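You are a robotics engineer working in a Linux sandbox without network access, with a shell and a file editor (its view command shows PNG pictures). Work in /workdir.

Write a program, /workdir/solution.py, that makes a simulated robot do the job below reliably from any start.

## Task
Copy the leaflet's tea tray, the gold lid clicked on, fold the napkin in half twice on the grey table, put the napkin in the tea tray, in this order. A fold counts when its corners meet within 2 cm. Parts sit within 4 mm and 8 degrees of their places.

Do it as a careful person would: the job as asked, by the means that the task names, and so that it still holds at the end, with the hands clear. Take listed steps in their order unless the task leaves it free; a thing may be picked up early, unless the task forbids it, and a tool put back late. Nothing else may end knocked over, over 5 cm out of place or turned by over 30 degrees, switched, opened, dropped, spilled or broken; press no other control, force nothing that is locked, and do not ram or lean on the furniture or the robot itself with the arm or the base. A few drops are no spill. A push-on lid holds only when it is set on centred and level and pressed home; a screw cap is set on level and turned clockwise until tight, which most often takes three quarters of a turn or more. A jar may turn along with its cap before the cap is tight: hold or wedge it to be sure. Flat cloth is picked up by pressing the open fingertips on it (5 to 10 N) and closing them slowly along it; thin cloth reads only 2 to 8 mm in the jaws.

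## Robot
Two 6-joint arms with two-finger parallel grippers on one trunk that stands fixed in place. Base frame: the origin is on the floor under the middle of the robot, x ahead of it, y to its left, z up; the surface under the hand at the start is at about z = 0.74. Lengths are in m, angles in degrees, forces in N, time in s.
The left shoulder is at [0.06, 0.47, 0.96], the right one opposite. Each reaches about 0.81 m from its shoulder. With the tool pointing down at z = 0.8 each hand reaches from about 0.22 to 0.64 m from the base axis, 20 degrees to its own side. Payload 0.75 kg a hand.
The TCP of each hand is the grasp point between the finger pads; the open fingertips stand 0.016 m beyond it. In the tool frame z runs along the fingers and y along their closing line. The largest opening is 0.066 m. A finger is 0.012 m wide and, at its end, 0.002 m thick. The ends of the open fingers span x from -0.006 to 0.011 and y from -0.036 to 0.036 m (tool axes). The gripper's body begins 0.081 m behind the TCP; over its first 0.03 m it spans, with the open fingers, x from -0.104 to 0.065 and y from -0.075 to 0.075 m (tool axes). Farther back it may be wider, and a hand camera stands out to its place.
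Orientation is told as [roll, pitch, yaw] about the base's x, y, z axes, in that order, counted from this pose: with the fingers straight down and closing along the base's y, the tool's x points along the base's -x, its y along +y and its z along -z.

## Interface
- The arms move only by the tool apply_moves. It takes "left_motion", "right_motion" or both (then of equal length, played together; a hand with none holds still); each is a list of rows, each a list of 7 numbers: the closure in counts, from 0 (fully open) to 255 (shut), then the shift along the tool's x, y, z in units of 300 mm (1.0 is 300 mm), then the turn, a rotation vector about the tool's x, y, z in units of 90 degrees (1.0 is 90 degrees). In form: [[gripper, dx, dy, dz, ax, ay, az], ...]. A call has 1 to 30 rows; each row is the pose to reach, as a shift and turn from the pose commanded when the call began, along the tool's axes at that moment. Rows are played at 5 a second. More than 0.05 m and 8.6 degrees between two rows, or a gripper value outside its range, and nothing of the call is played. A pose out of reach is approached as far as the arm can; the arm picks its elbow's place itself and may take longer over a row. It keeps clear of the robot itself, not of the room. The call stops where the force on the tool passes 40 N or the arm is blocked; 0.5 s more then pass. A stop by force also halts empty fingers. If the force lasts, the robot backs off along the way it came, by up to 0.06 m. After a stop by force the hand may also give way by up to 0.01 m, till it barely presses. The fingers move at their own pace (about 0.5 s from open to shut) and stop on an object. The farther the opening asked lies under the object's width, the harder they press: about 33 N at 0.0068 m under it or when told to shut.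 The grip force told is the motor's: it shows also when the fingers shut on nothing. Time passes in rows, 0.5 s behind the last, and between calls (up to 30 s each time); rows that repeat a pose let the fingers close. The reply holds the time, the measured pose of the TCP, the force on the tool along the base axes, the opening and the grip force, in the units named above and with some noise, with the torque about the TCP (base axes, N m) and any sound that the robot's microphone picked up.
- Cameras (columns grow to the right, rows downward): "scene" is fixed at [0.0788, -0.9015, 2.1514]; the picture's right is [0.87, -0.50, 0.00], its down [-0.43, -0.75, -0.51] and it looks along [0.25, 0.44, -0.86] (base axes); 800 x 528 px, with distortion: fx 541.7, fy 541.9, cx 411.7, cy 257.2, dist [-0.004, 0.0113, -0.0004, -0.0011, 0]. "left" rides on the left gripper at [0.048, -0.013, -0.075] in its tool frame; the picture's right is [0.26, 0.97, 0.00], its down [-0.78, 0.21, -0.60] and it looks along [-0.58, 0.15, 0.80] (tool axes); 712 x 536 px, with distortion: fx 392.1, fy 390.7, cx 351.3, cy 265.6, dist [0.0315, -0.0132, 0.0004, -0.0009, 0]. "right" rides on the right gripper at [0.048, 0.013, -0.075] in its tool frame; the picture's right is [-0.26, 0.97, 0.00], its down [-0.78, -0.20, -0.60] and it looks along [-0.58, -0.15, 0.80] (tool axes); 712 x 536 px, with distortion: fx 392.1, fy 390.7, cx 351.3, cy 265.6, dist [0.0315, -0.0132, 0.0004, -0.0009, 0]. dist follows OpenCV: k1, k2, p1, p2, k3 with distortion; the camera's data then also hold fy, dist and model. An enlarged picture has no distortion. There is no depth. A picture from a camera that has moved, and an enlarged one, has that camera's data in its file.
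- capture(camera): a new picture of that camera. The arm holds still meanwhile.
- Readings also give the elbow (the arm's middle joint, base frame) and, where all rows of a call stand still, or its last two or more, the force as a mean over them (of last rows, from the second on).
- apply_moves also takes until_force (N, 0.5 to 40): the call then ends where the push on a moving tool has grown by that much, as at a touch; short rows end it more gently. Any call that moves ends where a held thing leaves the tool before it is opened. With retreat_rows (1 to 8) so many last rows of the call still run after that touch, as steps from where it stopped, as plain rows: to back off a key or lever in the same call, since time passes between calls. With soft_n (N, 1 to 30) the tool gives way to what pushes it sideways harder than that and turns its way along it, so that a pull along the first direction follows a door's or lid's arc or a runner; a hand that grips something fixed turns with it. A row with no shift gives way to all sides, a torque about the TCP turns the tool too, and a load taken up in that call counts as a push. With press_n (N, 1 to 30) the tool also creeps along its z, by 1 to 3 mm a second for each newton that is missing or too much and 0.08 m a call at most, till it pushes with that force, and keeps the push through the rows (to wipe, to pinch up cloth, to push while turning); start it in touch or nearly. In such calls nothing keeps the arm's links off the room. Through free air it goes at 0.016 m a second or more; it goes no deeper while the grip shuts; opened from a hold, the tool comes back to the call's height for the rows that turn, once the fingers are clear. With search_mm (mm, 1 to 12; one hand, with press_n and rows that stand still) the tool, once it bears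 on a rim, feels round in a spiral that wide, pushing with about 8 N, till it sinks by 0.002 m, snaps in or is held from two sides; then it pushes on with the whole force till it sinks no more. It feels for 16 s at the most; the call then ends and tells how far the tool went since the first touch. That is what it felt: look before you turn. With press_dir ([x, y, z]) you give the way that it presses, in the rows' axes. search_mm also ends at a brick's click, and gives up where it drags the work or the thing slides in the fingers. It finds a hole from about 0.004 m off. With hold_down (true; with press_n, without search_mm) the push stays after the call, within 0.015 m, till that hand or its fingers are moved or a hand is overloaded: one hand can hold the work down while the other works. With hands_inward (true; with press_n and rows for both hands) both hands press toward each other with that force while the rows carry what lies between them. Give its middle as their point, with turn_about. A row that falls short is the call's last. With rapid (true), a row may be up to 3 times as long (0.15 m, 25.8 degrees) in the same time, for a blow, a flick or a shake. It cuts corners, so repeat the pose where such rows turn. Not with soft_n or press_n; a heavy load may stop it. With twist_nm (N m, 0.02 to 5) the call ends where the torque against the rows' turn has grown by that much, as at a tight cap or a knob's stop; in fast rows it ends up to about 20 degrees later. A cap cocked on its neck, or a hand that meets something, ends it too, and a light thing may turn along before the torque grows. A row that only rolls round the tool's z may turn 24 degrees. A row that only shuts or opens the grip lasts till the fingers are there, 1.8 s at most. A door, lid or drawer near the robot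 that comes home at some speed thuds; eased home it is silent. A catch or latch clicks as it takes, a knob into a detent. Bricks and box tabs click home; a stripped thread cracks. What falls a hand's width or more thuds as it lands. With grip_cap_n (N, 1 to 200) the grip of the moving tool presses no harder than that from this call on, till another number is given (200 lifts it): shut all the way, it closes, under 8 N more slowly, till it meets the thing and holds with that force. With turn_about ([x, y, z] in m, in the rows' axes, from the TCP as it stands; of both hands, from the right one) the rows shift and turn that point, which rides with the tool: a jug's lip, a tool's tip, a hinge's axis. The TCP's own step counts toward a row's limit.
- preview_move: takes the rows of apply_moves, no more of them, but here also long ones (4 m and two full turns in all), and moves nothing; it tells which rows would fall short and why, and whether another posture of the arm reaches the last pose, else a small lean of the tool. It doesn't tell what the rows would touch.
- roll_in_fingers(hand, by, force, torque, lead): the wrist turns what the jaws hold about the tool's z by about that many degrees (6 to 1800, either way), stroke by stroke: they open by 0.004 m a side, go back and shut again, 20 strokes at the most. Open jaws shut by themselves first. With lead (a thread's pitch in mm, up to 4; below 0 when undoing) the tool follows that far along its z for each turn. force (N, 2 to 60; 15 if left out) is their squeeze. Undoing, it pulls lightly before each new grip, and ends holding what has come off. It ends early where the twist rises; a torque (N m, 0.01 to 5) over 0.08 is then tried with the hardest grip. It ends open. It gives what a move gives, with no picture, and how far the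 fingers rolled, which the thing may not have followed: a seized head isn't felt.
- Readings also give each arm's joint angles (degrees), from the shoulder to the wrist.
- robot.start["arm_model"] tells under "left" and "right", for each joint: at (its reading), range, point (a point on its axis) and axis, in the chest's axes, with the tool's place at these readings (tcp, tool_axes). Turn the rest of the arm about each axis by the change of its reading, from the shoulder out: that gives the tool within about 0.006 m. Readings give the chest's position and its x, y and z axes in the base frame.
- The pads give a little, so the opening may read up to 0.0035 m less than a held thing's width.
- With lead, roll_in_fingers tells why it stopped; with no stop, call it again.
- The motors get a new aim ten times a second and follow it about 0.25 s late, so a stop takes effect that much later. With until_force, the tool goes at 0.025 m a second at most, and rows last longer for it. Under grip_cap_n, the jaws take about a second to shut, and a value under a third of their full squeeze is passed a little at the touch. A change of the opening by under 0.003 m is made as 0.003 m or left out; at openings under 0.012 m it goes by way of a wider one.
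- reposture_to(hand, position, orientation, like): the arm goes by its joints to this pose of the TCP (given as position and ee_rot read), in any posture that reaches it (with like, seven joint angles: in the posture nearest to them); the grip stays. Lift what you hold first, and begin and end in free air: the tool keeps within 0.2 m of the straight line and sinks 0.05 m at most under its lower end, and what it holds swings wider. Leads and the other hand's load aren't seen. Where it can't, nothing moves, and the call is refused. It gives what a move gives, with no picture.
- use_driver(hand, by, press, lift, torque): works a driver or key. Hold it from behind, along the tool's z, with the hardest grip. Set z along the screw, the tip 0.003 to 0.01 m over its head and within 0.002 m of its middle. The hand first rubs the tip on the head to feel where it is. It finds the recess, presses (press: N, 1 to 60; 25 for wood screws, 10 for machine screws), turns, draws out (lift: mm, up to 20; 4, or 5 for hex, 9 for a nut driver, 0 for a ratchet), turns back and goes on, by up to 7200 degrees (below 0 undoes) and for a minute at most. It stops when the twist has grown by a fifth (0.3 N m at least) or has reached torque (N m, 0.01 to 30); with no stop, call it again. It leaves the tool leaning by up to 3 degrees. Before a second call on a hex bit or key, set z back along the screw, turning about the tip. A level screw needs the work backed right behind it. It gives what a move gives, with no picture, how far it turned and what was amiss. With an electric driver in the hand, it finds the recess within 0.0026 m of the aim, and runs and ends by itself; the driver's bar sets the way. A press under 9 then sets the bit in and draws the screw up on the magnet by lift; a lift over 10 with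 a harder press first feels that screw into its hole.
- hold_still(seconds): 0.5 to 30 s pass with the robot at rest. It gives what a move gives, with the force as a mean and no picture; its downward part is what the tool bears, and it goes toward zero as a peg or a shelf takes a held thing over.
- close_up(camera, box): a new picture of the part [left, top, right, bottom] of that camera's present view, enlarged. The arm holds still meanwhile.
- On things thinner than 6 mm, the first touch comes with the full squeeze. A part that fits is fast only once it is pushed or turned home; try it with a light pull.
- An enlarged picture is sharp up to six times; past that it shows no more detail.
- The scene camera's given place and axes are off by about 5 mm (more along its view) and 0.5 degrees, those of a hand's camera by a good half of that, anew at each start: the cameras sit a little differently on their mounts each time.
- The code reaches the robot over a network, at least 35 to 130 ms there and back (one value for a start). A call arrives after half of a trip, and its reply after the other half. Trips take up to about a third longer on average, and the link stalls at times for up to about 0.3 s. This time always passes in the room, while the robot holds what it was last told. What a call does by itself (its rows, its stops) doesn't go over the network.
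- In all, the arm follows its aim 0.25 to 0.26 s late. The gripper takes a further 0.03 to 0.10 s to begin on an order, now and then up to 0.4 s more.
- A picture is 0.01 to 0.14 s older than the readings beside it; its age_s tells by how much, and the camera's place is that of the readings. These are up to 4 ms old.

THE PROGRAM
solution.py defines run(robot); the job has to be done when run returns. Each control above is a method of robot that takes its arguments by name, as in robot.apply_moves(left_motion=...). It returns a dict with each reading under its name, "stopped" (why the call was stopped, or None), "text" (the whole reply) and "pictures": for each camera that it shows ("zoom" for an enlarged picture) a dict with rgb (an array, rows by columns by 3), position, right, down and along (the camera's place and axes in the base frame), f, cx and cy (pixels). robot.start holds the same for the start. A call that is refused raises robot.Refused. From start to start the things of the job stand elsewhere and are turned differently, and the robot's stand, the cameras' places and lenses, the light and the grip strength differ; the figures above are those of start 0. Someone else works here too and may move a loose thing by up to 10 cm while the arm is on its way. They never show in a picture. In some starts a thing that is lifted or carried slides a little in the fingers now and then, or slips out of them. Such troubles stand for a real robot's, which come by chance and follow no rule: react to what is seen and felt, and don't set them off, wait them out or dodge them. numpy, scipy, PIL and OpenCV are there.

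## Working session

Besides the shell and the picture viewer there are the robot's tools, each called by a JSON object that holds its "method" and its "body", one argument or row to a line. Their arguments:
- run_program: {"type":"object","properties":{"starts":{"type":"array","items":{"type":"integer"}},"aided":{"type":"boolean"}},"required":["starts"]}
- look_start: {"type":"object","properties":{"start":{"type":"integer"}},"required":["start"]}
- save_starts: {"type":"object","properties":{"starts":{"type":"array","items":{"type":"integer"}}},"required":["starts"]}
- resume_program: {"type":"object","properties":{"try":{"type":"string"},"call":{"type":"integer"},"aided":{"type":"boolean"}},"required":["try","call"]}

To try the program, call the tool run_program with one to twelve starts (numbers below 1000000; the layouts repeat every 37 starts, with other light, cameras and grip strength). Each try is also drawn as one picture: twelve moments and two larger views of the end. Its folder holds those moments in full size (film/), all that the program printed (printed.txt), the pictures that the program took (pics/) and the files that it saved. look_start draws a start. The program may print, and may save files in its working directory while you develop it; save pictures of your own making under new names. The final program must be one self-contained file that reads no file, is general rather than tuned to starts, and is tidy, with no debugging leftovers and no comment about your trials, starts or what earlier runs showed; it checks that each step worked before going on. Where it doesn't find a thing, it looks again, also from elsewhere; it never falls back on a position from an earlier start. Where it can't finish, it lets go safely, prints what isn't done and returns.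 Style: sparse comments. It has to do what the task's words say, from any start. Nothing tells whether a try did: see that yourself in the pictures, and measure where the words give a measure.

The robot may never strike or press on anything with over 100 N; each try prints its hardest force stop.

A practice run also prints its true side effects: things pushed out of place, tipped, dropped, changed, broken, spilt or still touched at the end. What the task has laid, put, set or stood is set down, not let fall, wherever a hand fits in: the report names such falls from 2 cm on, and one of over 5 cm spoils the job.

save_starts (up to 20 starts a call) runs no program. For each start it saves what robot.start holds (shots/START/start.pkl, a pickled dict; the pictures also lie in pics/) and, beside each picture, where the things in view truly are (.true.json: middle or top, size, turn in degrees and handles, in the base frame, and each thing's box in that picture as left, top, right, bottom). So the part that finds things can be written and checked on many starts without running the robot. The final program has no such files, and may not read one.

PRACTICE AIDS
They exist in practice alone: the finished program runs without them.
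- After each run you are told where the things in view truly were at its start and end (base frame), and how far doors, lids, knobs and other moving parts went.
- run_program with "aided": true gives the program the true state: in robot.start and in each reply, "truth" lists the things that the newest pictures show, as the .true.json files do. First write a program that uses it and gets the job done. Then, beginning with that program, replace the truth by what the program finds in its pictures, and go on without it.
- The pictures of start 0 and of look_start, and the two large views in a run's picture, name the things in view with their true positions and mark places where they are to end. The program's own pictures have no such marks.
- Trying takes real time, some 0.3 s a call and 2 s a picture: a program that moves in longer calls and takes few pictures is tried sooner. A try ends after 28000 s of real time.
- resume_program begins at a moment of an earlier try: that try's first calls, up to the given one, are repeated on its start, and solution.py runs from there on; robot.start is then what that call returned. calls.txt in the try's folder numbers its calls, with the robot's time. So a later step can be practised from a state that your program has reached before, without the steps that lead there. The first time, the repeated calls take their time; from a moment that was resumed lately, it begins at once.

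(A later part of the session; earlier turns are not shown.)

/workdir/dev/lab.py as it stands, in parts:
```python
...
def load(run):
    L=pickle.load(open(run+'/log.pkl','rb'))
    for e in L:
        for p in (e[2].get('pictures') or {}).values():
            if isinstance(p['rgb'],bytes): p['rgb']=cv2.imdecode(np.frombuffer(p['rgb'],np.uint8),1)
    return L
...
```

```bash
cd /workdir; cat src/b_see.py; cat dev/util.py | head -70; cat dev/mk.sh dev/g.sh
```

```text
class Kind:
    """A round part. In mm: its profile (radius, height), its rings (radius, height, dip toward the eye) and the height
    of the fingertips on it. Then the limits of its top's looks, as View.looks gives them."""

    def __init__(self, name, profile, rings, grasp, looks):
        self.name, self.looks = name, np.array(looks)
        self.radii, self.heights = np.array(profile).T / 1000
        self.rings = np.array(rings) / 1000
        self.height, self.radius = self.heights[-1], self.radii.max()
        self.grasp = grasp / 1000
        self.width = 2 * self.radius_at(self.grasp + np.arange(0, 0.012, 0.001)).max()

    def radius_at(self, heights):
        return np.interp(heights, self.heights, self.radii)

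    def depth(self, place, axis, points):
        """How deep points lie in the part; below 0 outside it."""
        offsets = points - place
        z = offsets @ axis
        r = np.sqrt(np.maximum((offsets ** 2).sum(-1) - z ** 2, 0))
        return np.minimum(self.radius_at(z) - r, np.minimum(z, self.height - z))

    def hides(self, place, axis, points, eye, margin):
        rays = unit(eye - points)
        nearest = ((place + axis * self.height / 2 - points) * rays).sum(-1)
        steps = np.clip(nearest[:, None] + np.linspace(-0.045, 0.045, 46), 0.001, norm(eye - points)[:, None])
        return self.depth(place, axis, points[:, None] + steps[..., None] * rays[:, None]).max(1) > -margin

    def edges(self, place, axes, eye):
        axis = axes[:, 2]
        height = (eye - place) @ axis
        out = eye - place - height * axis
        u = unit(out)
        v = np.cross(axis, u)
        a = np.linspace(0, 2 * np.pi, 48, endpoint=False)[:, None]
        points = [r * (np.cos(a) * u + np.sin(a) * v) + (z - sag * np.cos(a)) * axis for r, z, sag in self.rings]
        tangents = [np.cos(a) * v - np.sin(a) * u] * len(points)
        z = np.arange(0.003, self.height - 0.003, 0.0002)
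        r, slope = self.radius_at(z), (self.radius_at(z + 0.002) - self.radius_at(z - 0.002)) / 0.004
        cosine = np.clip((r + slope * (height - z)) / (norm(out) + 1e-9), -1, 1)
        run = np.cumsum(np.hypot(r * np.gradient(np.arccos(cosine)), 0.0002 * norm(unit(eye - place) @ axes[:, :2]))) // 0.003
        keep = (np.diff(run, prepend=0) > 0) & (abs(cosine) < 1) & (abs(slope) < 0.42)
        z, r, slope, cosine = (x[keep, None] for x in (z, r, slope, cosine))
        for side in (1, -1):
            outward = cosine * u + side * np.sqrt(1 - cosine ** 2) * v
            points.append(r * outward + z * axis)
            tangents.append(axis + slope * outward)
        points, tangents = place + np.vstack(points), np.vstack(tangents)
        seen = ~self.hides(place, axis, points, eye, -0.0007)
        return points[seen], tangents[seen]


CUP = Kind("cup", [(20, 0), (21, 1), (21.5, 12), (23.3, 20), (26.6, 31), (27, 40), (26.9, 53), (26, 54)],
           [(27, 53.5, 0), (23.8, 53.6, 0.1), (21.1, 0.7, -0.4)],
           34, [(-0.35, 0), (-0.35, -0.06), (-1.3, 0.1), (-2.2, -0.5)])
POT = Kind("honey pot", [(20, 0), (20.9, 1), (21.2, 12), (22.7, 18), (25.8, 32), (25.1, 45), (19.5, 63), (20.7, 74), (20.3, 75)],
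           [(20.9, 74.3, 0.1), (17.8, 74.7, 0.6), (20.5, 0.7, -0.4)],
           31, [(0.01, 0.15), (-0.17, -0.01), (-1.2, 0.45), (-2.2, -0.5)])
CADDY = Kind("caddy", [(25, 0), (25, 56), (23.3, 56.1), (23.3, 66), (22.5, 67)],
             [(23, 66, -0.6), (20.4, 67.2, 0.3), (24.9, 56, 0.3), (24.9, 0.4, -0.4)],
             38, [(0.15, 0.4), (-0.45, -0.18), (-1.7, -0.6), (-2.2, 0)])
GOLD_LID = Kind("gold lid", [(26, 0), (25.9, 15), (25, 16)],
                [(25, 15.8, 0), (25.8, 0.2, 0.2)],
                7.5, [(-0.05, 0.4), (-1.2, -0.2), (-0.6, 0.9), (-0.5, 0.2)])
POT_LID = Kind("pot lid", [(14, 0), (14, 6.9), (22.5, 7), (22.5, 9.5), (7.1, 12.5), (7.5, 19), (7.9, 26), (5, 29)],
               [(22.8, 8.4, 0.5)],
               16, [(-0.1, 0.12), (-0.1, 0.09), (0.14, 0.9), (-0.55, 0.15)])
STRAINER = Kind("strainer", [(16.5, 0), (22.5, 25.9), (28.5, 26), (28.5, 29)],
                [(28.4, 28.9, 0), (21.6, 29, 0), (16, 0.3, -0.3)],
                21, [(-0.04, 0.12), (-0.045, 0.09), (-0.85, 0.2), (-1.15, 0.05)])
PARTS = [CUP, CUP, STRAINER, POT, CADDY, POT_LID, GOLD_LID]

TABLE_Z, TRAY_HEIGHT, SOCKET_DEPTH = 0.74, 0.018, 0.012
TRAY_TINT = np.array([0.7, 0.6, -0.5])
TRAY_HALF = np.array([0.16, 0.15])
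BASIN = np.array([[-0.153, -0.143], [0.066, 0.143]])
SOCKETS = np.array([[0.113, 0.105, 0.0225], [0.113, 0.035, 0.0225], [0.113, -0.035, 0.0225], [0.113, -0.105, 0.026]])


def box_corners(low, high):
    return np.array([[low[0], low[1]], [high[0], low[1]], [high[0], high[1]], [low[0], high[1]]])


def tray_edges(place, axes, eye):
    """The tray's outline, basin and sockets, each running with the bright wood on its left."""
    eye = axes.T @ (eye - place)
    points, tangents = [], []
    for corners, outer in ((box_corners(-TRAY_HALF, TRAY_HALF), True), (box_corners(*BASIN)[::-1], False)):
        for a, b in zip(corners, np.roll(corners, -1, 0)):
            side_shows = outer and cross(b - a, eye[:2] - a) < 0
            line = a + np.linspace(0.02, 0.98, 56)[:, None] * (b - a)
            points.append(np.c_[line, np.full(56, 0 if side_shows else TRAY_HEIGHT)])
            tangents.append(np.tile(at(unit(b - a), 0), (56, 1)))
    a = np.linspace(0, 2 * np.pi, 40, endpoint=False)
    for x, y, r in SOCKETS:
        points.append(np.c_[x + r * np.cos(a), y + r * np.sin(a), 0 * a + TRAY_HEIGHT])
        tangents.append(np.c_[np.sin(a), -np.cos(a), 0 * a])
    return place + np.vstack(points) @ axes.T, np.vstack(tangents) @ axes.T


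def finger_edges(opening):
    """The fingers' outline in the tool frame, running with the finger on its right."""
    tip_back, tip_front = np.array([-1.23, -0.1, 15]), np.array([8.55, -0.1, 15])
    lines = [(tip_back, tip_front, 8, 0.15, 0.85), ([8.55, 2.27, 15], [15.73, 17.03, -20], 20, 0.04, 0.75),
             ([-17.39, 4.37, -30], tip_back, 24, 0, 0.96)]
    points, tangents = [], []
    for side in (1, -1):
        for a, b, count, begin, end in lines:
            a, b = ((np.array(p) / 1000 + [0, opening / 2, 0]) * [1, side, 1] for p in (a, b))
            points.append(a + np.linspace(begin, end, count)[:, None] * (b - a))
            tangents.append(np.tile(unit(b - a) * side, (count, 1)))
    return np.vstack(points), np.vstack(tangents)


class Fit:
    """Where a model's edges lie in a picture, and what share of them was found there."""

    def __init__(self, place, axes, share=0.0, count=0, in_view=0.0):
        self.place, self.axes, self.share, self.count, self.in_view = place, axes, share, count, in_view
        self.axis = axes[:, 2]


class View:
    """A picture of a hand's camera, without its distortion, placed by the arm's calibration."""

    FINGER = np.array([[-1.2, -0.1, 15], [8.6, -0.1, 15], [8.6, 2.3, 15], [14.5, 14.5, -14], [21, 29, -40], [5, 45, -60],
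                       [-28.2, 7.4, -60]]) / 1000

    def __init__(self, picture, arm):
        self.arm, self.joints, self.opening = arm, arm.joints(), arm.read("opening")
        self.f, self.centre = picture["f"], np.array([picture["cx"], picture["cy"]])
        lens = np.array([[self.f, 0, picture["cx"]], [0, self.f, picture["cy"]], [0, 0, 1]])
        given = lens * [[1, 1, 1], [1, picture.get("fy", self.f) / self.f, 1], [1, 1, 1]]
        size = picture["rgb"].shape[1::-1]
        maps = cv2.initUndistortRectifyMap(given, np.array(picture.get("dist", [0] * 5), float), None, lens, size, cv2.CV_32FC1)
        rgb = cv2.remap(picture["rgb"], *maps, cv2.INTER_CUBIC, borderMode=cv2.BORDER_REPLICATE)
        self.rgb = cv2.GaussianBlur(rgb.astype(np.float32), (0, 0), 0.8)
        self.update()

    def update(self):
        self.tool = forward(self.arm.side, self.joints + self.arm.bias)
        self.eye, self.axes = compose(self.tool, self.arm.camera)
        hidden = np.zeros(self.rgb.shape[:2], np.uint8)
        for side in (1, -1):
            corners = (self.FINGER + [0, self.opening / 2, 0]) * [1, side, 1]
            cv2.fillPoly(hidden, [np.round(self.project(self.tool[0] + corners @ self.tool[1].T)).astype(np.int32)], 1)
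        self.clear = cv2.dilate(hidden, np.ones((9, 9), np.uint8)) == 0
        self.clear[:3] = self.clear[-3:] = self.clear[:, :3] = self.clear[:, -3:] = False

    def project(self, points):
        local = (points - self.eye) @ self.axes
        return np.clip(local[..., :2] / np.maximum(local[..., 2:], 0.003) * self.f + self.centre, -9000, 9000)

    def sample(self, pixels):
        flat = pixels.reshape(len(pixels), -1, 2).astype(np.float32)
        return cv2.remap(self.rgb, flat, None, cv2.INTER_LINEAR, borderMode=cv2.BORDER_REPLICATE).reshape(*pixels.shape[:-1], 3)

    def shows(self, pixels):
        spots = np.clip(np.round(pixels).astype(int), 0, np.array(self.clear.shape[::-1]) - 1)
        return self.clear[spots[..., 1], spots[..., 0]]

    def unhidden(self, points, things, margin=0.002):
        seen = self.shows(self.project(points))
        for thing in things:
            if seen.any():
                seen[seen] = ~thing.kind.hides(thing.place, thing.axis, points[seen], self.eye, margin)
        return seen

    def steps_across(self, pixels, normals, reach, tint):
        """Edge strength (0 to 1) at half-pixel steps along the normals, and each peak's exact offset."""
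        offsets = np.arange(-2 * reach - 3, 2 * reach + 4) / 2
        spots = pixels[:, None] + offsets[:, None] * normals[:, None]
        along = normals[:, None, ::-1] * [1, -1]
        before, after = self.sample(spots - 1.5 * along), self.sample(spots + 1.5 * along)
        colours = (before + after + self.sample(spots)) / 3
        change = colours[:, 4:] - colours[:, :-4]
        size = norm(change) if tint is None else np.maximum(change @ tint, 0)
        left, middle, right = size[:, :-2], size[:, 1:-1], size[:, 2:]
        peak = (middle >= left) & (middle > right) & self.shows(spots[:, 3:-3])
        contrast = np.maximum(middle - 0.8 * norm(after - before)[:, 3:-3], 0) / (colours[:, 3:-3].mean(2) + 60)
        exact = offsets[3:-3] + 0.25 * (left - right) / np.minimum(left - 2 * middle + right, -1e-6)
        return peak * contrast ** 2 / (contrast ** 2 + 0.045 ** 2), exact

    def fit(self, edges, place, axes, spread, things=(), tint=None, pivot=0.0):
        """Lays a model's edges on the picture's: a random search within the spread (3 shifts, 3 turns), then least squares."""
        spread, change = np.array(spread, float), np.zeros(6)
        middle = place + pivot * axes[:, 2]
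        draws = np.random.default_rng(0).normal(size=(2500, 6)) * spread
        draws[0] = 0
        for scale in (1, 0.5, 0.25, 0.1, 0, 0, 0, 0):
            rotation = turn(change[3:])
            fit = Fit(middle + change[:3] + rotation @ (place - middle), rotation @ axes)
            points, tangents = edges(fit.place, fit.axes, self.eye)
            seen = self.unhidden(points, things)
            if seen.sum() < 12:
                return fit
            points, tangents = points[seen], tangents[seen]
            pixels = self.project(points)
            normals = unit(self.project(points + 1e-4 * tangents) - pixels)[:, ::-1] * [1, -1]
            moves = [*np.eye(3), *(np.cross(e, points - middle - change[:3]) for e in np.eye(3))]
            slopes = np.array([((self.project(points + 1e-5 * m) - pixels) * normals).sum(1) for m in moves]).T / 1e-5
            if scale:
                shifts = (scale * draws @ slopes.T).astype(np.float32)
                reach = int(min(2.5 * shifts.std(0).max(), 90)) + 3
                strength = self.steps_across(pixels, normals, reach, tint)[0]
                slack = max(0.22 * shifts.std(), 0.7)
                soft = strength.copy()
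                for k in range(1, int(4 * slack) + 1):
                    near = strength * np.exp(-(k / 2 / slack) ** 2 / 2)
                    soft[:, k:] = np.maximum(soft[:, k:], near[:, :-k])
                    soft[:, :-k] = np.maximum(soft[:, :-k], near[:, k:])
                soft[:, [0, -1]] = 0
                scores = soft[np.arange(len(points)), np.clip(np.round(2 * (shifts + reach)).astype(int), 0, 4 * reach)].mean(1)
                change += scale * draws[np.argmax(scores - 0.006 * (((change + scale * draws) / (spread + 1e-9)) ** 2).sum(1))]
            else:
                strength, exact = self.steps_across(pixels, normals, 3, tint)
                best = np.arange(len(points)), np.argmax(strength * np.exp(-(np.arange(-6, 7) / 5) ** 2), 1)
                strength, misses = strength[best], np.clip(exact[best], -4, 4)
                weights = 0.5 * strength / (1 + (misses / 0.8) ** 2)
                prior = np.diag(1 / (spread + 1e-6) ** 2)
                change += np.linalg.solve(slopes.T * weights @ slopes + prior, slopes.T @ (weights * misses) - prior @ change)
        fit.share, fit.count, fit.in_view = np.mean(strength * np.exp(-(misses / 1.5) ** 2)), len(points), seen.mean()
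        return fit

    def fit_part(self, kind, place, axis, spread, things=()):
        return self.fit(kind.edges, place, axes_about(axis), spread, things, pivot=kind.rings[0][1])

    def fit_tray(self, place, axes, spread, things=()):
        return self.fit(tray_edges, place, axes, spread, things, TRAY_TINT)

    def fit_camera(self):
        """The camera's pose in the tool frame, from where the open fingers lie in the picture."""
        points, tangents = finger_edges(self.opening)
        self.clear[3:-3, 3:-3] = True
        fit = self.fit(lambda place, axes, eye: (place + points @ axes.T, tangents @ axes.T), *self.tool,
                       [0.003] * 3 + [0.004] * 3, tint=np.full(3, 0.6), pivot=-0.075)
        return relative((fit.place, fit.axes), (self.eye, self.axes)), fit.share

    def from_above(self, z, low, high, cell):
        """The picture laid on a level plane: the plane's points, their colours and which of them show."""
        x, y = np.meshgrid(np.arange(low[0], high[0], cell), np.arange(low[1], high[1], cell))
        points = np.dstack([x, y, np.full_like(x, z)])
        pixels = self.project(points)
        return points, self.sample(pixels), self.shows(pixels)

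    def likely_places(self, outlines, z, low, high, cell, blur, count):
        """Where on a level plane the picture's edges best follow one of the outlines (points and tangents about 0)."""
        border = max(abs(points).max() for points, _ in outlines) + cell
        points, colours, shown = self.from_above(z, np.subtract(low, border), np.add(high, border), cell)
        gy, gx = np.gradient(np.log(colours + 40), axis=(0, 1))
        energy = (gx ** 2 + gy ** 2).sum(2) + 0.025 ** 2
        fields = [cv2.GaussianBlur(f / energy * shown, (0, 0), blur / cell) for f in ((gy ** 2 - gx ** 2).sum(2), -2 * (gx * gy).sum(2))]
        half, scores = int(border / cell) + 1, []
        for outline, tangents in outlines:
            columns, rows = (np.round(outline[:, :2] / cell).astype(int) + half).T
            angles, score = 2 * np.arctan2(tangents[:, 1], tangents[:, 0]), 0
            for field, weights in zip(fields, (np.cos(angles), np.sin(angles))):
                kernel = np.zeros((2 * half + 1, 2 * half + 1), np.float32)
                np.add.at(kernel, (rows, columns), weights / len(outline))
                score = score + cv2.filter2D(field.astype(np.float32), -1, kernel, borderType=cv2.BORDER_CONSTANT)
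            scores.append(score * np.all((points[..., :2] >= low) & (points[..., :2] <= high), 2))
        best = np.max(scores, 0)
        peaks = np.argwhere((best > 0.08) & (best >= cv2.dilate(best, np.ones((13, 13), np.uint8))))
        peaks = sorted(map(tuple, peaks), key=lambda peak: -best[peak])[:count]
        return [(points[peak], np.argmax([score[peak] for score in scores])) for peak in peaks]

    def likely_parts(self, kind, low, high, count):
        a = np.linspace(0, 2 * np.pi, 120, endpoint=False)
        radius, height, _ = kind.rings[0]
        rings = [(np.c_[np.cos(a), np.sin(a)] * radius * scale, np.c_[-np.sin(a), np.cos(a)]) for scale in (0.88, 0.94, 1, 1.06)]
        return [p - height * UP for p, _ in self.likely_places(rings, TABLE_Z + height, low, high, 0.0015, 0.001, count)]

    def note_grey(self):
        """Keeps the table's colour, as this camera shows it."""
        _, colours, shown = self.from_above(TABLE_Z, (0.31, -0.42), (0.66, 0.52), 0.004)
        colours = colours[shown & (np.ptp(colours, axis=2) < 0.3 * colours.max(2)) & (colours.min(2) > 60)]
        if len(colours) > 900:
            self.arm.greys.append(np.median(colours, 0))
            self.arm.grey = np.median(self.arm.greys, 0)

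    def colours_on(self, fit, radii, height):
        a, r = (g.ravel()[:, None] for g in np.meshgrid(np.linspace(0, 6.1, 30), radii))
        pixels = self.project(fit.place + r * (np.cos(a) * fit.axes[:, 0] + np.sin(a) * fit.axes[:, 1]) + height * fit.axis)
        pixels = pixels[self.shows(pixels)]
        return self.sample(pixels) if len(pixels) else np.zeros((1, 3))

    def looks(self, kind, fit):
        """The top's log red/green, blue/green and brightness against the table, and its darkest tenth against its rim."""
        radius, height, _ = kind.rings[0]
        top, rim = self.colours_on(fit, radius * np.linspace(0.15, 0.7, 5), height), self.colours_on(fit, [radius - 0.0014], height)
        red, green, blue = np.log((np.median(top, 0) + 5) / (self.arm.grey + 5))
        return np.array([red - green, blue - green, green, np.log((np.percentile(top.mean(1), 10) + 5) / (np.median(rim.mean(1)) + 5))])

    def resembles(self, kind, fit):
        looks = self.looks(kind, fit)
        return bool(np.all((looks > kind.looks[:, 0]) & (looks < kind.looks[:, 1])))

    def find_parts(self, kinds, low, high, doubt, things=()):
        """The upright parts within an area, best first; doubt is how far the camera's tilt may be off."""
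        found = []
        for kind in kinds:
            for place in self.likely_parts(kind, low, high, 3 + int(9 * norm(np.subtract(high, low)))):
                if self.resembles_roughly(kind, place):
                    depth = 0.003 + 0.7 * doubt * norm(place - self.eye)
                    fit = self.fit_part(kind, place, UP, [0.004, 0.004, depth, doubt, doubt, 0], things)
                    fit.kind, fit.score = kind, fit.share + 0.0008 * fit.count - 0.02 * ((fit.place[2] - TABLE_Z) / depth) ** 2
                    if fit.share > 0.48 and fit.score > 0.55 and fit.in_view > 0.55 and self.resembles(kind, fit):
                        found.append(fit)
        kept = []
        for fit in sorted(found, key=lambda fit: -fit.score):
            top = fit.place + fit.kind.rings[0][1] * fit.axis
            if all(norm(np.cross(unit(top - self.eye), other.place + other.kind.rings[0][1] * other.axis - self.eye)) > 0.025 for other in kept):
                kept.append(fit)
        return kept

    def resembles_roughly(self, kind, place):
        looks = self.looks(kind, Fit(place, np.eye(3)))[:2]
        return np.all((looks > kind.looks[:2, 0] - 0.1) & (looks < kind.looks[:2, 1] + 0.1))

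    def find_tray(self, doubt):
        yaws = np.radians(np.arange(-24, 25, 6))
        outlines = [tray_edges(np.zeros(3), about_z(yaw), UP) for yaw in yaws]
        spread = [0.008, 0.008, 0.3 * doubt, doubt, doubt, 0.04]
        fits = [self.fit_tray(at(place, TABLE_Z), about_z(yaws[i]), spread)
                for place, i in self.likely_places(outlines, TABLE_Z + TRAY_HEIGHT, (0.3, -0.7), (0.7, 0), 0.003, 0.005, 5)]
        return max(fits, key=lambda fit: (fit.share - 0.4) * fit.count, default=None)


class Thing:
    """A part or the tray at one resting place, with every look that the hands have had at it there."""

    def __init__(self, kind, z=TABLE_Z):
        self.kind, self.z, self.looks = kind, z, []
        self.mark = np.array([0, 0, kind.rings[0][1] if kind else TRAY_HEIGHT])
        self.place, self.axes, self.axis = np.zeros(3), np.eye(3), UP

    def seen(self, view, fit):
        self.looks.append((view.arm, view.joints, relative(view.tool, (fit.place + fit.axes @ self.mark, fit.axes))))
        self.place, self.axes, self.axis = fit.place, fit.axes, fit.axis

    def last_seen(self):
        """Its pose by the last look alone: right for that hand, near where it looked from."""
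        arm, joints, local = self.looks[-1]
        place, axes = compose(forward(arm.side, joints + arm.bias), local)
        return place - (axes @ self.mark if self.kind is None else self.mark), axes


def calibrate(arms, things):
    """Finds the joints' offsets with which all looks at each thing agree and put it level at its known height."""
    things = [thing for thing in things if thing.looks]
    for sweep in range(4):
        size = 12 + 3 * len(things)
        normal, pull = np.diag([1 / BIAS_SPREAD ** 2] * 12 + [1e-3] * (size - 12)), np.zeros(size)
        pull[:12] = -np.concatenate([arm.bias for arm in arms]) / BIAS_SPREAD ** 2
        for k, thing in enumerate(things):
            yaw = np.arctan2(thing.axes[1, 0], thing.axes[0, 0])
            for arm, joints, local in thing.looks:
                tool = forward(arm.side, joints + arm.bias)
                (place, axes), (eye, _) = compose(tool, local), compose(tool, arm.camera)
                points, pivots = joint_axes(arm.side, joints + arm.bias)
                slopes, first = np.zeros((6, size)), 6 * arms.index(arm)
                slopes[:, first:first + 6] = np.c_[np.cross(pivots, place - points), pivots].T
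                slopes[[0, 1, 5], 12 + 3 * k + np.arange(3)] = -1
                miss = np.r_[place - at(thing.place, thing.z + thing.mark[2]), turn_vector(axes @ about_z(-yaw))]
                distance, ray = norm(place - eye), unit(place - eye)
                across = 0.001 + 0.005 * distance
                weights = np.zeros((6, 6))
                weights[:3, :3] = np.linalg.inv(across ** 2 * np.eye(3) + np.outer(ray, ray) * (0.05 * distance ** 2) ** 2 * bool(thing.kind))
                weights[3:, 3:] = np.eye(3) / 0.007 ** 2 * (thing.kind is None)
                weights /= 1 + (miss @ weights @ miss / 12 if sweep else 0)
                normal += slopes.T @ weights @ slopes
                pull -= slopes.T @ weights @ miss
        change = np.linalg.solve(normal, pull)
        for i, arm in enumerate(arms):
            arm.bias = arm.bias + change[6 * i:6 * i + 6]
        for thing, (x, y, yaw) in zip(things, change[12:].reshape(-1, 3)):
            thing.place, thing.axis = at(thing.place[:2] + [x, y], thing.z), UP
            thing.axes = about_z(np.arctan2(thing.axes[1, 0], thing.axes[0, 0]) + yaw)

def truth(robot,name): return [t for t in robot.truth if t['name']==name]
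def zoom_at(robot,P,half):
    p=robot.start['pictures']['scene']; q=np.array([p['right'],p['down'],p['along']])@(np.array(P)-p['position'])
    c=q[:2]/q[2]*p['f']+[p['cx'],p['cy']]; h=max(half/q[2]*p['f'],44)
    c=np.clip(c,[1.5*h,h],[800-1.5*h,528-h])
    return robot.close_up(camera='scene',box=[int(c[0]-1.5*h),int(c[1]-h),int(c[0]+1.5*h),int(c[1]+h)])
def say(A,tag): LOG(tag,A.side,'tips',np.round((A.pose()[0]+A.pose()[1]@PINCH)*1000).tolist(),'open',A.read('opening'),'F',A.read('wrist_force'),'roll %.1f'%np.degrees(A.pose()[1][2,1]))
def nap(robot,tag):
    t=truth(robot,'napkin')
    if t: LOG(tag,(np.array(t[0]['own_corners'])*1000).astype(int).tolist(),t[0].get('lies_open'),t[0].get('top_z'),{k:v for k,v in t[0].items() if k not in('name','centre','corners','own_corners','lies_open','top_z','box')})
def prepare(robot):
    b=Bench(robot); robot.bench=b; b.begin(robot.start)
    b.park(b.right)
    for pt,sw in (((.38,-.12),-10),):
        b.travel(b.left,b.view_pose(b.left,at(pt,.74),.33,sw)); v=b.left.look(); f=v.fit_tray(b.tray.place,b.tray.axes,[.012,.012,.006,.02,.02,.03])
        if f.share>.48 and f.count>80: b.tray.seen(v,f); b.calibrate()
        LOG('left sees tray',round(f.share,2),f.count)
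    return b
LAYOUTS={0: [0.337, 0.706, 0.357, -0.218], 1: [0.383, 0.282, 0.285, -0.044], 2: [0.38, 0.452, 0.287, -0.018], 3: [0.279, 0.757, 0.284, -0.046], 4: [0.343, 0.239, 0.342, -0.083], 5: [0.309, 0.173, 0.34, -0.089], 6: [0.373, 0.188, 0.339, -0.097], 7: [0.354, 0.223, 0.284, -0.049], 8: [0.399, 0.237, 0.283, -0.051], 9: [0.244, 0.777, 0.283, -0.054], 10: [0.37, 0.194, 0.347, -0.059], 11: [0.317, 0.157, 0.268, -0.109], 12: [0.338, 0.34, 0.348, -0.044], 13: [0.395, 0.221, 0.348, -0.051], 14: [0.339, 0.701, 0.418, -0.235], 15: [0.345, 0.694, 0.267, -0.111], 16: [0.341, 0.7, 0.318, -0.153], 17: [0.318, 0.726, 0.333, -0.118], 18: [0.359, 0.214, 0.285, -0.041], 19: [0.46, 0.352, 0.339, -0.098], 20: [0.416, 0.328, 0.287, -0.024], 21: [0.352, 0.274, 0.346, -0.061], 22: [0.334, 0.252, 0.337, -0.104], 23: [0.359, 0.213, 0.344, -0.078], 24: [0.406, 0.316, 0.349, -0.041], 25: [0.398, 0.306, 0.35, -0.033], 26: [0.377, 0.179, 0.333, -0.116], 27: [0.365, 0.204, 0.33, -0.127], 28: [0.372, 0.191, 0.267, -0.111], 29: [0.357, 0.217, 0.344, -0.072], 30: [0.334, 0.253, 0.339, -0.095], 31: [0.381, 0.17, 0.324, -0.141], 32: [0.392, 0.359, 0.347, -0.054], 33: [0.343, 0.694, 0.392, -0.244], 34: [0.359, 0.288, 0.287, -0.028], 35: [0.286, 0.752, 0.279, -0.074], 36: [0.364, 0.205, 0.274, -0.091]}
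def which(robot): return min(LAYOUTS,key=lambda i:norm(np.array(robot.start['left_position'][:2]+robot.start['right_position'][:2])-LAYOUTS[i]))
def tips(arm): p,a=arm.pose(); return p+a@PINCH
def go(arms,stops,step=.02):
    now={a:(tips(a),a.pose()[1]) for a in arms}; poses={a:[] for a in arms}
    for k,stop in enumerate(stops):
        rot={a:turn_vector(stop[a][1]@now[a][1].T) for a in arms}
        n=int(max(max(norm(stop[a][0]-now[a][0])/step,np.degrees(norm(rot[a]))/4) for a in arms))+1
        sh=np.arange(1,n+1)/n
        if k==len(stops)-1: sh=np.r_[sh[:-1],1-.4/n,1-.1/n,1]
        for a in arms:
            for s in sh:
                ax=turn(s*rot[a])@now[a][1]; p=now[a][0]+s*(stop[a][0]-now[a][0])-ax@PINCH
                if not a.reaches(p,ax): LOG('   out of reach',a.side,(p*1000).round(),round(a.span(p,ax),3),np.degrees(inverse(a.side,p,ax)).round())
                poses[a].append(a.drawn_in(p,ax))
        now=stop
    return play({a:a.aims_for(poses[a]) for a in arms})
def corners_from(N,arm,cs,mid):
    o=Outline(N.bench); o.add(arm.look()); out=[]
    for c in cs:
        near=o.rim[norm(o.rim-c)<.05]; f=None
        if len(near):
            f=near[np.argmax(near@(c-mid))]
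            if norm(f-c)>.04 or np.any(norm(o.unseen-f)<.008): f=None
        LOG('  corner',None if f is None else ((f-c)*1000).round()); out.append(c if f is None else f)
    return np.array(out)
def gaps(robot,tag):
    t=truth(robot,'napkin')
    if t and 'own_corners' in t[0]:
        k=np.array(t[0]['own_corners'])*1000; LOG(tag,'GAPS',[(k[j]-k[i]).round().astype(int).tolist() for i,j in((0,3),(1,2),(0,1),(3,2))],'open',t[0].get('lies_open'),'top',t[0].get('top_z'))
def pinch(robot,P,AX,op,force,shift=None):
    arms=list(P)
    for a in arms: a.open_to(op)
    go(arms,[{a:(at(P[a],CLOTH_Z+.03),AX[a]) for a in arms},{a:(at(P[a],CLOTH_Z+.009),AX[a]) for a in arms}],.015)
    for a in arms: a.settle(at(P[a],CLOTH_Z+.008)-AX[a]@PINCH,AX[a],.002,2); say(a,'over')
    rows={}
    for a in arms:
        rows[a.side+'_motion']=[[float(a.grip+(255-a.grip)*t),*(AX[a].T@(np.zeros(3) if shift is None else shift)*t/.3).tolist(),0,0,0] for t in np.r_[[0]*8,np.linspace(0,1,14),1,1,1]]; a.grip=255.
    arms[0].note(robot.apply_moves(**rows,press_n=force,press_dir=unit(sum(AX[a].T@-UP for a in arms)).round(3).tolist()))
    for a in arms: a.guess_aim(); say(a,'pinched')
    go(arms,[{a:(at(P[a]+(0 if shift is None else shift[:2]),CLOTH_Z+.025),AX[a]) for a in arms}],.008)
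    for a in arms: a.resync(); say(a,'lifted')
def release(arms):
    for w in (.012,.025,.04,.055):
        for a in arms: a.open_to(w)
        play({a:[a.aim] for a in arms})
SCENES={12:(-0.3769,1.0848),49:(0.3934,-0.9767),86:(-0.6427,0.8131),123:(0.0127,-1.225),160:(-0.4568,0.7088),197:(0.0865,-1.0333),234:(0.0844,-0.0973),271:(0.0328,0.0136)}
def which12(robot):
    if 'scene' not in robot.start['pictures']: return 49
    return min(SCENES,key=lambda i:norm(np.array(robot.start['pictures']['scene']['position'][:2])-SCENES[i]))
def own(robot):
#!/bin/bash
cd /workdir; cat src/[a-e]_*.py dev/rec.py dev/util.py dev/$1.py > solution.py; python -c "import ast;ast.parse(open('solution.py').read())"
#!/bin/bash
# g.sh run regex
for d in /workdir/runs/$1_start*; do echo "== ${d##*start} $(grep -h VARIANT $d/log.txt | sed 's/.*VARIANT//')"; grep -E "$2" $d/log.txt | sed -E 's/ open [0-9.]+ top 0\./ ^/; s/^\[[0-9]+ [0-9]+\] +//; s/GAPS //; s/, /,/g; s/\.0\b//g' | cut -c1-${3:-110}; done
```

```bash
cd /workdir; cat dev/e10.py | head -30; python dev/e10.py | head -45; tail -n 78 dev/util.py | head -12; cat dev/rec.py; cat dev/pt.py; cat dev/m2.py
```

```text
exec(open('/workdir/dev/lab.py').read())
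for n in range(37):
    T=true_things(n); nap=[t for t in T if t['name']=='napkin'][0]; c=np.array(nap['corners']); tb=[t for t in T if t['name']=='grey table'][0]['top']
    ly=c[:,1].max(); P=[(t['name'],np.array(t['centre'])) for t in T if t['name'] in NAMES]
    tall=min([p[1]-ly for k,p in P if p[0]<.62 and p[2]>.76]+[1]); low=min([p[1]-ly for k,p in P if p[0]<.62]+[1])
    oc=np.array(nap['own_corners']); u=oc[2]+oc[3]-oc[0]-oc[1]
    print(n,'tall %.2f any %.2f'%(tall,low),'nap',np.round(c.mean(0)[:2],2),'rot %.0f'%np.degrees(np.arctan2(u[1],u[0])),'edge %.3f'%(tb[0]-.34),'near %.3f'%c[:,0].min(),'tray left %.3f'%(tb[1]-.345+.15),'gap %.3f'%(c[:,1].min()-(tb[1]-.345+.15)))
0 tall 0.06 any 0.06 nap [ 0.49 -0.12] rot 9 edge 0.245 near 0.287 tray left -0.335 gap 0.022
1 tall 0.09 any 0.09 nap [0.44 0.02] rot -2 edge 0.195 near 0.265 tray left -0.185 gap 0.029
2 tall 0.14 any 0.09 nap [0.53 0.08] rot -1 edge 0.295 near 0.354 tray left -0.135 gap 0.044
3 tall 0.08 any 0.08 nap [ 0.46 -0.02] rot 11 edge 0.245 near 0.261 tray left -0.235 gap 0.017
4 tall 0.08 any 0.07 nap [0.49 0.02] rot 7 edge 0.245 near 0.293 tray left -0.185 gap 0.020
5 tall 0.07 any 0.07 nap [ 0.47 -0.  ] rot 1 edge 0.245 near 0.296 tray left -0.235 gap 0.057
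6 tall 0.23 any 0.08 nap [ 0.44 -0.04] rot 2 edge 0.245 near 0.256 tray left -0.235 gap 0.023
7 tall 0.05 any 0.05 nap [0.44 0.  ] rot 2 edge 0.245 near 0.258 tray left -0.235 gap 0.060
8 tall 0.07 any 0.07 nap [ 0.43 -0.03] rot 3 edge 0.245 near 0.251 tray left -0.235 gap 0.028
9 tall 0.16 any 0.07 nap [0.45 0.07] rot 4 edge 0.245 near 0.260 tray left -0.135 gap 0.026
10 tall 0.05 any 0.05 nap [ 0.47 -0.01] rot 5 edge 0.245 near 0.280 tray left -0.235 gap 0.041
11 tall 0.12 any 0.12 nap [ 0.39 -0.08] rot 0 edge 0.195 near 0.215 tray left -0.285 gap 0.031
12 tall 0.22 any 0.13 nap [0.45 0.09] rot -1 edge 0.245 near 0.283 tray left -0.135 gap 0.051
13 tall 0.10 any 0.10 nap [ 0.47 -0.01] rot -1 edge 0.245 near 0.293 tray left -0.235 gap 0.056
14 tall 0.04 any 0.04 nap [ 0.46 -0.11] rot 6 edge 0.245 near 0.273 tray left -0.335 gap 0.039
15 tall 0.08 any 0.08 nap [ 0.46 -0.12] rot 1 edge 0.245 near 0.282 tray left -0.335 gap 0.043
16 tall 0.08 any 0.05 nap [ 0.49 -0.12] rot -6 edge 0.245 near 0.312 tray left -0.335 gap 0.029
17 tall 0.13 any 0.02 nap [ 0.46 -0.06] rot 15 edge 0.245 near 0.246 tray left -0.285 gap 0.017
18 tall 0.05 any 0.05 nap [ 0.47 -0.01] rot 13 edge 0.245 near 0.261 tray left -0.235 gap 0.020
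19 tall 0.09 any 0.09 nap [ 0.5  -0.01] rot 12 edge 0.245 near 0.296 tray left -0.235 gap 0.020
20 tall 0.10 any 0.10 nap [0.43 0.09] rot 2 edge 0.245 near 0.246 tray left -0.135 gap 0.046
21 tall 0.07 any 0.07 nap [0.45 0.04] rot 8 edge 0.245 near 0.249 tray left -0.185 gap 0.028
22 tall 0.06 any 0.06 nap [ 0.46 -0.01] rot 3 edge 0.245 near 0.279 tray left -0.235 gap 0.041
23 tall 0.20 any 0.11 nap [ 0.45 -0.01] rot 4 edge 0.245 near 0.268 tray left -0.235 gap 0.045
24 tall 0.07 any 0.07 nap [0.45 0.1 ] rot 4 edge 0.245 near 0.266 tray left -0.135 gap 0.050
25 tall 0.18 any 0.10 nap [0.48 0.04] rot -4 edge 0.245 near 0.302 tray left -0.185 gap 0.043
26 tall 0.05 any 0.05 nap [ 0.49 -0.12] rot 7 edge 0.245 near 0.299 tray left -0.335 gap 0.028
27 tall 0.06 any 0.06 nap [ 0.47 -0.06] rot -7 edge 0.245 near 0.282 tray left -0.285 gap 0.030
28 tall 0.09 any 0.07 nap [ 0.47 -0.06] rot 7 edge 0.195 near 0.272 tray left -0.285 gap 0.034
29 tall 0.06 any 0.06 nap [0.48 0.02] rot -0 edge 0.245 near 0.303 tray left -0.235 gap 0.083
30 tall 0.07 any 0.07 nap [0.45 0.  ] rot 5 edge 0.245 near 0.262 tray left -0.235 gap 0.049
31 tall 0.11 any 0.05 nap [ 0.45 -0.07] rot -5 edge 0.245 near 0.271 tray left -0.285 gap 0.032
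32 tall 0.03 any 0.03 nap [0.4  0.03] rot 11 edge 0.195 near 0.197 tray left -0.185 gap 0.019
33 tall 0.07 any 0.04 nap [ 0.48 -0.09] rot -0 edge 0.245 near 0.305 tray left -0.335 gap 0.070
34 tall 0.05 any 0.05 nap [0.38 0.05] rot 2 edge 0.195 near 0.203 tray left -0.185 gap 0.057
35 tall 0.10 any 0.06 nap [ 0.48 -0.02] rot 7 edge 0.245 near 0.284 tray left -0.235 gap 0.027
36 tall 0.06 any 0.06 nap [ 0.42 -0.05] rot 1 edge 0.195 near 0.243 tray left -0.285 gap 0.062
def own(robot):
    t=truth(robot,'napkin'); return np.array(t[0]['own_corners']) if t and 'own_corners' in t[0] else None
def tilted(a,T,ax,d):
    """axes tilted about the hand line as little as reach needs"""
    n=np.cross(UP,at(d,0))
    for t in sorted(range(-60,61,3),key=abs):
        r=turn(n*np.radians(t))@ax
        if a.reaches(T-r@PINCH,r,.004):
            if t: LOG("   tilted",a.side,t)
            return T,r
    return T,ax



import pickle, traceback
def LOG(*a): print(*a)
class Recorder:
    def __init__(s,robot):
        s.r=robot; s.start=robot.start; s.Refused=robot.Refused; s.last=dict(robot.start); s.log=[]; s.truth=robot.start.get('truth'); s.n=0; s.bench=None
        s.add('start',{},robot.start)
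    def add(s,name,kw,r):
        d=dict(r); d['pictures']={c:dict(p,rgb=cv2.imencode('.png',p['rgb'])[1].tobytes()) for c,p in (r.get('pictures') or {}).items()}
        if s.bench: d['arms']={a.side:(a.bias.copy(),a.camera,a.grey,a.held and (a.held.kind.name,a.held.local)) for a in s.bench.arms}
        d['n']=s.n
        s.log.append((name,kw,d,{k:v for k,v in s.last.items() if k not in('pictures','text','truth','arm_model')}))
    def __getattr__(s,name):
        def f(**kw):
            s.n+=1
            r=getattr(s.r,name)(**kw); s.add(name,kw,r)
            if 'left_position' in r: s.last=r
            if r.get('truth'): s.truth=r['truth']
            if r.get('stopped'): LOG('   call',s.n,'STOPPED',r['stopped'])
            for x in r.get('text','').split('\n'):
                if 'out of reach' in x or 'leant' in x: LOG('   call',s.n,'SHORT',x)
            for k in r:
                if 'sound' in k or 'heard' in k: LOG('   call',s.n,k,r[k])
            return r
        return f
    def mark(s,tag,data): s.log.append(('mark',tag,{'data':data},{}))
    def save(s): pickle.dump(s.log,open('log.pkl','wb'))
def run(robot):
    global LOG
    rec=Recorder(robot); out=open('log.txt','w')
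    def LOG(*a): print('[%d %.0f]'%(rec.n,rec.last['time']),*a,file=out,flush=True)
    try: main(rec)
    except Exception: LOG(traceback.format_exc()); print(traceback.format_exc()[-600:])
    finally: rec.save()
import sys,pickle,re,subprocess
# pt.py out cols width crop RUN starts "from-tag" count [cams]: the pictures from the log line with that tag on
out,cols,w,crop,run,starts,tag,count=sys.argv[1:9]; cams=sys.argv[9] if len(sys.argv)>9 else 'lrz'; spec=[]
for s in starts.split(','):
    n=[int(l[1:].split()[0]) for l in open(f'/workdir/runs/{run}_start{s}/log.txt') if re.search(tag,l)]
    if not n: continue
    L=pickle.load(open(f'/workdir/runs/{run}_start{s}/log.pkl','rb'))
    ns=[d['n'] for name,kw,d,l in L if name in('capture','close_up') and d.get('n',0)>=n[0] and any(c[0] in cams for c in d['pictures'])][:int(count)]
    spec.append(f'{run}_{s}:'+','.join(map(str,ns)))
subprocess.run(['python','/workdir/dev/pk.py',out,cols,w,crop]+spec)
# mock with a pinch that always holds, and a napkin that shrinks after each lay
exec(open('/workdir/dev/lab.py').read()); exec(open('/workdir/dev/mock.py').read()); exec(open('/workdir/dev/util.py').read()); exec(open('/workdir/dev/%s.py'%sys.argv[2]).read())
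m=Mock(int(sys.argv[1])); t0=time.time()
def LOG(*a): print('[%d %.0f]'%(m.n,m.t),*a)
def zoom_at(*a): pass
def nap(*a): pass
_grip=m.grip
def grip(h,g): _grip(h,g); m.op[h]=max(m.op[h],.002)
m.grip=grip
_z=lay
def lay(robot,arms,end,AX,back,*k,**kw):
    w=.1715 if abs(back[0])>.5 else .086; O=np.mean(list(end.values()),0)-.015*back
    m.nap=np.c_[O+box_corners([0,-w],[.1715,w])@np.array([back,[-back[1],back[0]]]),[.741]*4]; return _z(robot,arms,end,AX,back,*k,**kw)
def own(r):
    n=m.nap; 
    if np.ptp(n[:,0])>.25: return n[[3,0,1,2]] if 0 else n
    c=np.array([n[:,0].min(),n[:,1].max(),.741]); return np.array([c+[-.015,0,0],c,c,c])
if 'lay2' in globals():
    _l2=lay2
    def lay2(robot,R,L,end,AX,back,*k,**kw):
        O=np.mean(list(end.values()),0)-.015*back
        m.nap=np.c_[O+box_corners([0,-.086],[.1715,.086])@np.array([back,[-back[1],back[0]]]),[.741]*4]; return _l2(robot,R,L,end,AX,back,*k,**kw)
if 'spin' in globals():
    _sp=spin
    def spin(robot,b,c0,d0,c1,angle,*k,**kw):
        _sp(robot,b,c0,d0,c1,angle,*k,**kw); h=.1715 if angle<0 else .086
        m.nap=np.c_[c1+box_corners([-h,-.086],[h,.086]),[.741]*4]
main(m)
```

```bash
cd /workdir; python - <<'E'
import pickle
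S={}
for s in (12,49,86,123,160,197,234,271,308,345):
    L=pickle.load(open(f'runs/030_start{s}/log.pkl','rb')); p=L[0][2]['pictures'].get('scene'); S[s]=None if p is None else tuple(round(float(x),4) for x in p['position'][:2])
print(S)
E
cat runs/030_start160/log.txt | cut -c1-200 | tail -n 62
```

```text
{12: (-0.3769, 1.0848), 49: (0.3934, -0.9767), 86: (-0.6427, 0.8131), 123: (0.0127, -1.225), 160: (-0.4568, 0.7088), 197: (0.0865, -1.0333), 234: (0.0844, -0.0973), 271: (0.0328, 0.0136), 308: (0.1175, -0.895), 345: (0.2874, -0.9891)}
[71 152] corners [[272.0, -96.0], [614.0, -54.0], [592.0, 110.0], [246.0, 60.0]] unseen 0
[75 160]   edge right 1.2
[76 160]   edge left 2.6
[83 167]   pressed right A at 6.8 seen 3.0 drift 1.2 z 2.2 roll 0.1
[84 167]   pressed left A at 3.8 seen 1.8 drift 0.6 z 2.6 roll 0.4
[85 172]   shut right B moved [ 2. -1.] op 0.0104
[85 172]   shut left B moved [-0.  1.] op 0.0025
[86 172] 2 pinched GAPS [[-8, -3, -1], [4, -2, -12], [-282, -38, 11], [-270, -37, 0]] open 0.44 top 0.77
[91 178] 2 mid GAPS [[-8, -3, -1], [4, -3, -13], [-180, -23, 84], [-168, -23, 72]] open 0.32 top 0.842
[91 178]   rel [[-6.0, 21.0, 10.0], [-2.0, 18.0, -3.0]] [0.0094, 0.0025]
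[93 181] 2 laid GAPS [[-9, -3, -1], [4, -3, -12], [-72, -8, 24], [-59, -8, 13]] open 0.26 top 0.783
[93 181]    [[598, 105, 742], [526, 97, 766], [530, 94, 754], [589, 102, 741]] 0.26 0.783 {}
[97 190] 2 free GAPS [[-9, -5, -1], [-35, -6, -9], [-26, -3, 20], [-52, -4, 12]] open 0.26 top 0.763
[101 198]   spread A moved [[-8.0, 6.0, 0.0], [-5.0, -4.0, -0.0]] None
[101 198]    out of reach right [544. -40. 768.] 0.587 [ 31.  69.  40.  45.  61. -87.]
[103 200] spread 1 GAPS [[-9, -6, -1], [-39, -13, 7], [-7, 0, 11], [-37, -7, 19]] open 0.26 top 0.774
[107 205]    call 107 SHORT right hand out of reach, approached as far as the arm can: row 3 (row 3: joint 2 at its end (1 is at the shoulder); short by 0.004 m and 0.0 degrees)
[107 205]   spread A moved [[-2.0, 1.0, -0.0], [3.0, -2.0, 0.0]] a pose was out of reach
[109 207] spread 2 GAPS [[-6, -9, -1], [-5, -6, -1], [-3, 2, 6], [-2, 5, 6]] open 0.27 top 0.767
[113 217] FOLD 2 GAPS [[-3, -10, -1], [-6, -7, 0], [-4, -1, 6], [-7, 2, 7]] open 0.28 top 0.761
[113 217]    [[553, 226, 742], [549, 225, 748], [543, 218, 748], [550, 216, 741]] 0.28 0.761 {}
[119 229]   spin z [np.float64(-0.7), np.float64(1.8)]
[120 234]   spin end [[1.0, 1.0, -1.0], [6.0, -0.0, 2.0]]
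[125 244] SPUN 2 GAPS [[-11, -2, -1], [-8, 2, 0], [-3, 3, 6], [0, 7, 7]] open 0.27 top 0.761
[125 244]   view right (0.42, -45, np.float64(0.016319712073332396))
[127 248] corners [[364.0, 82.0], [532.0, 40.0], [570.0, 192.0], [404.0, 246.0]] unseen 114
[129 251]    out of reach right [434.  42. 807.] 0.604 [ 60.  71.  19. -19.  81.  76.]
[129 251]    out of reach right [437.  47. 799.] 0.61 [ 60.  76.  11. -19.  85.  75.]
[129 251]    out of reach right [440.  52. 792.] 0.617 [ 60.  77.  11. -19.  84.  75.]
[129 251]    out of reach right [444.  58. 784.] 0.623 [ 60.  78.  11. -19.  84.  75.]
[129 251]    out of reach right [445.  61. 779.] 0.627 [ 60.  78.  11. -19.  83.  75.]
[129 251]    out of reach right [446.  62. 777.] 0.629 [ 60.  78.  11. -19.  83.  75.]
[129 251]    out of reach right [447.  63. 776.] 0.629 [ 60.  78.  11. -19.  83.  75.]
[132 257]    out of reach right [431.  37. 771.] 0.6 [ 60.  71.  27. -19.  75.  78.]
[132 257]    out of reach right [433.  39. 770.] 0.602 [ 60.  73.  23. -19.  77.  77.]
[132 257]    out of reach right [434.  41. 769.] 0.605 [ 60.  76.  17. -19.  80.  76.]
[132 257]    out of reach right [435.  44. 768.] 0.608 [ 60.  79.  11. -19.  82.  75.]
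[132 257]    out of reach right [437.  46. 767.] 0.611 [ 60.  79.  11. -19.  82.  75.]
[132 257]    out of reach right [438.  48. 767.] 0.613 [ 60.  79.  11. -19.  82.  75.]
[132 257]    out of reach right [440.  51. 766.] 0.616 [ 60.  79.  11. -19.  82.  75.]
[132 257]    out of reach right [441.  53. 765.] 0.619 [ 60.  79.  11. -19.  82.  75.]
[132 257]    out of reach right [442.  56. 764.] 0.621 [ 60.  80.  11. -19.  82.  75.]
[132 257]    out of reach right [444.  58. 763.] 0.624 [ 60.  80.  11. -19.  82.  75.]
[132 257]    out of reach right [445.  60. 762.] 0.627 [ 60.  80.  11. -19.  82.  75.]
[132 257]    out of reach right [446.  62. 762.] 0.628 [ 60.  80.  11. -19.  82.  76.]
[132 257]    out of reach right [446.  62. 761.] 0.629 [ 60.  80.  11. -19.  82.  76.]
[132 257]    out of reach right [447.  63. 761.] 0.63 [ 60.  80.  11. -19.  82.  76.]
[135 261]   pressed right tips [431.0, 34.0, 744.0] open 0.0558 F [0.0, -2.7, 7.1] roll 1.8
[135 261] 3 pressed GAPS [[-11, -2, -1], [-8, 2, 0], [-3, 3, 6], [0, 7, 7]] open 0.27 top 0.763
[136 262]    call 136 SHORT right hand out of reach, approached as far as the arm can: row 1 (row 1: joint 2 at its end (1 is at the shoulder); short by 0.006 m and 0.0 degrees)
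[136 262] PINCH 3 right tips [431.0, 34.0, 744.0] open 0.0562 F [-3.1, -6.2, 6.4] roll 1.7
[136 262]   inner moved [-0.   0.1]
[137 262] 3 pinched GAPS [[-11, -2, -1], [-8, 2, -1], [-3, 3, 6], [0, 7, 6]] open 0.27 top 0.763
[137 262]    out of reach right [429.  33. 765.] 0.596 [ 60.  69.  32. -20.  72.  79.]
[137 262]    out of reach right [429.  33. 770.] 0.596 [ 60.  69.  32. -20.  72.  79.]
[137 262]    out of reach right [429.  33. 773.] 0.595 [ 60.  68.  33. -20.  73.  79.]
[141 266]   half right tips [428.0, 24.0, 778.0] open 0.0 F [2.6, 4.0, -1.8] roll 1.9
[141 266] 3 half GAPS [[-10, -1, -1], [-8, 2, 1], [-3, 4, 6], [-1, 7, 8]] open 0.28 top 0.761
[143 272] 3 rim GAPS [[-10, -1, -1], [-8, 2, 1], [-3, 4, 6], [-1, 7, 8]] open 0.28 top 0.761
[145 276] 3 laid GAPS [[-10, -1, -1], [-8, 2, 1], [-3, 4, 6], [-1, 7, 8]] open 0.28 top 0.761
[150 283] END GAPS [[-10, -1, -1], [-8, 2, 1], [-3, 4, 6], [-1, 7, 8]] open 0.28 top 0.761
[150 283]    [[557, 151, 742], [554, 155, 748], [546, 157, 749], [547, 150, 741]] 0.28 0.761 {}
```

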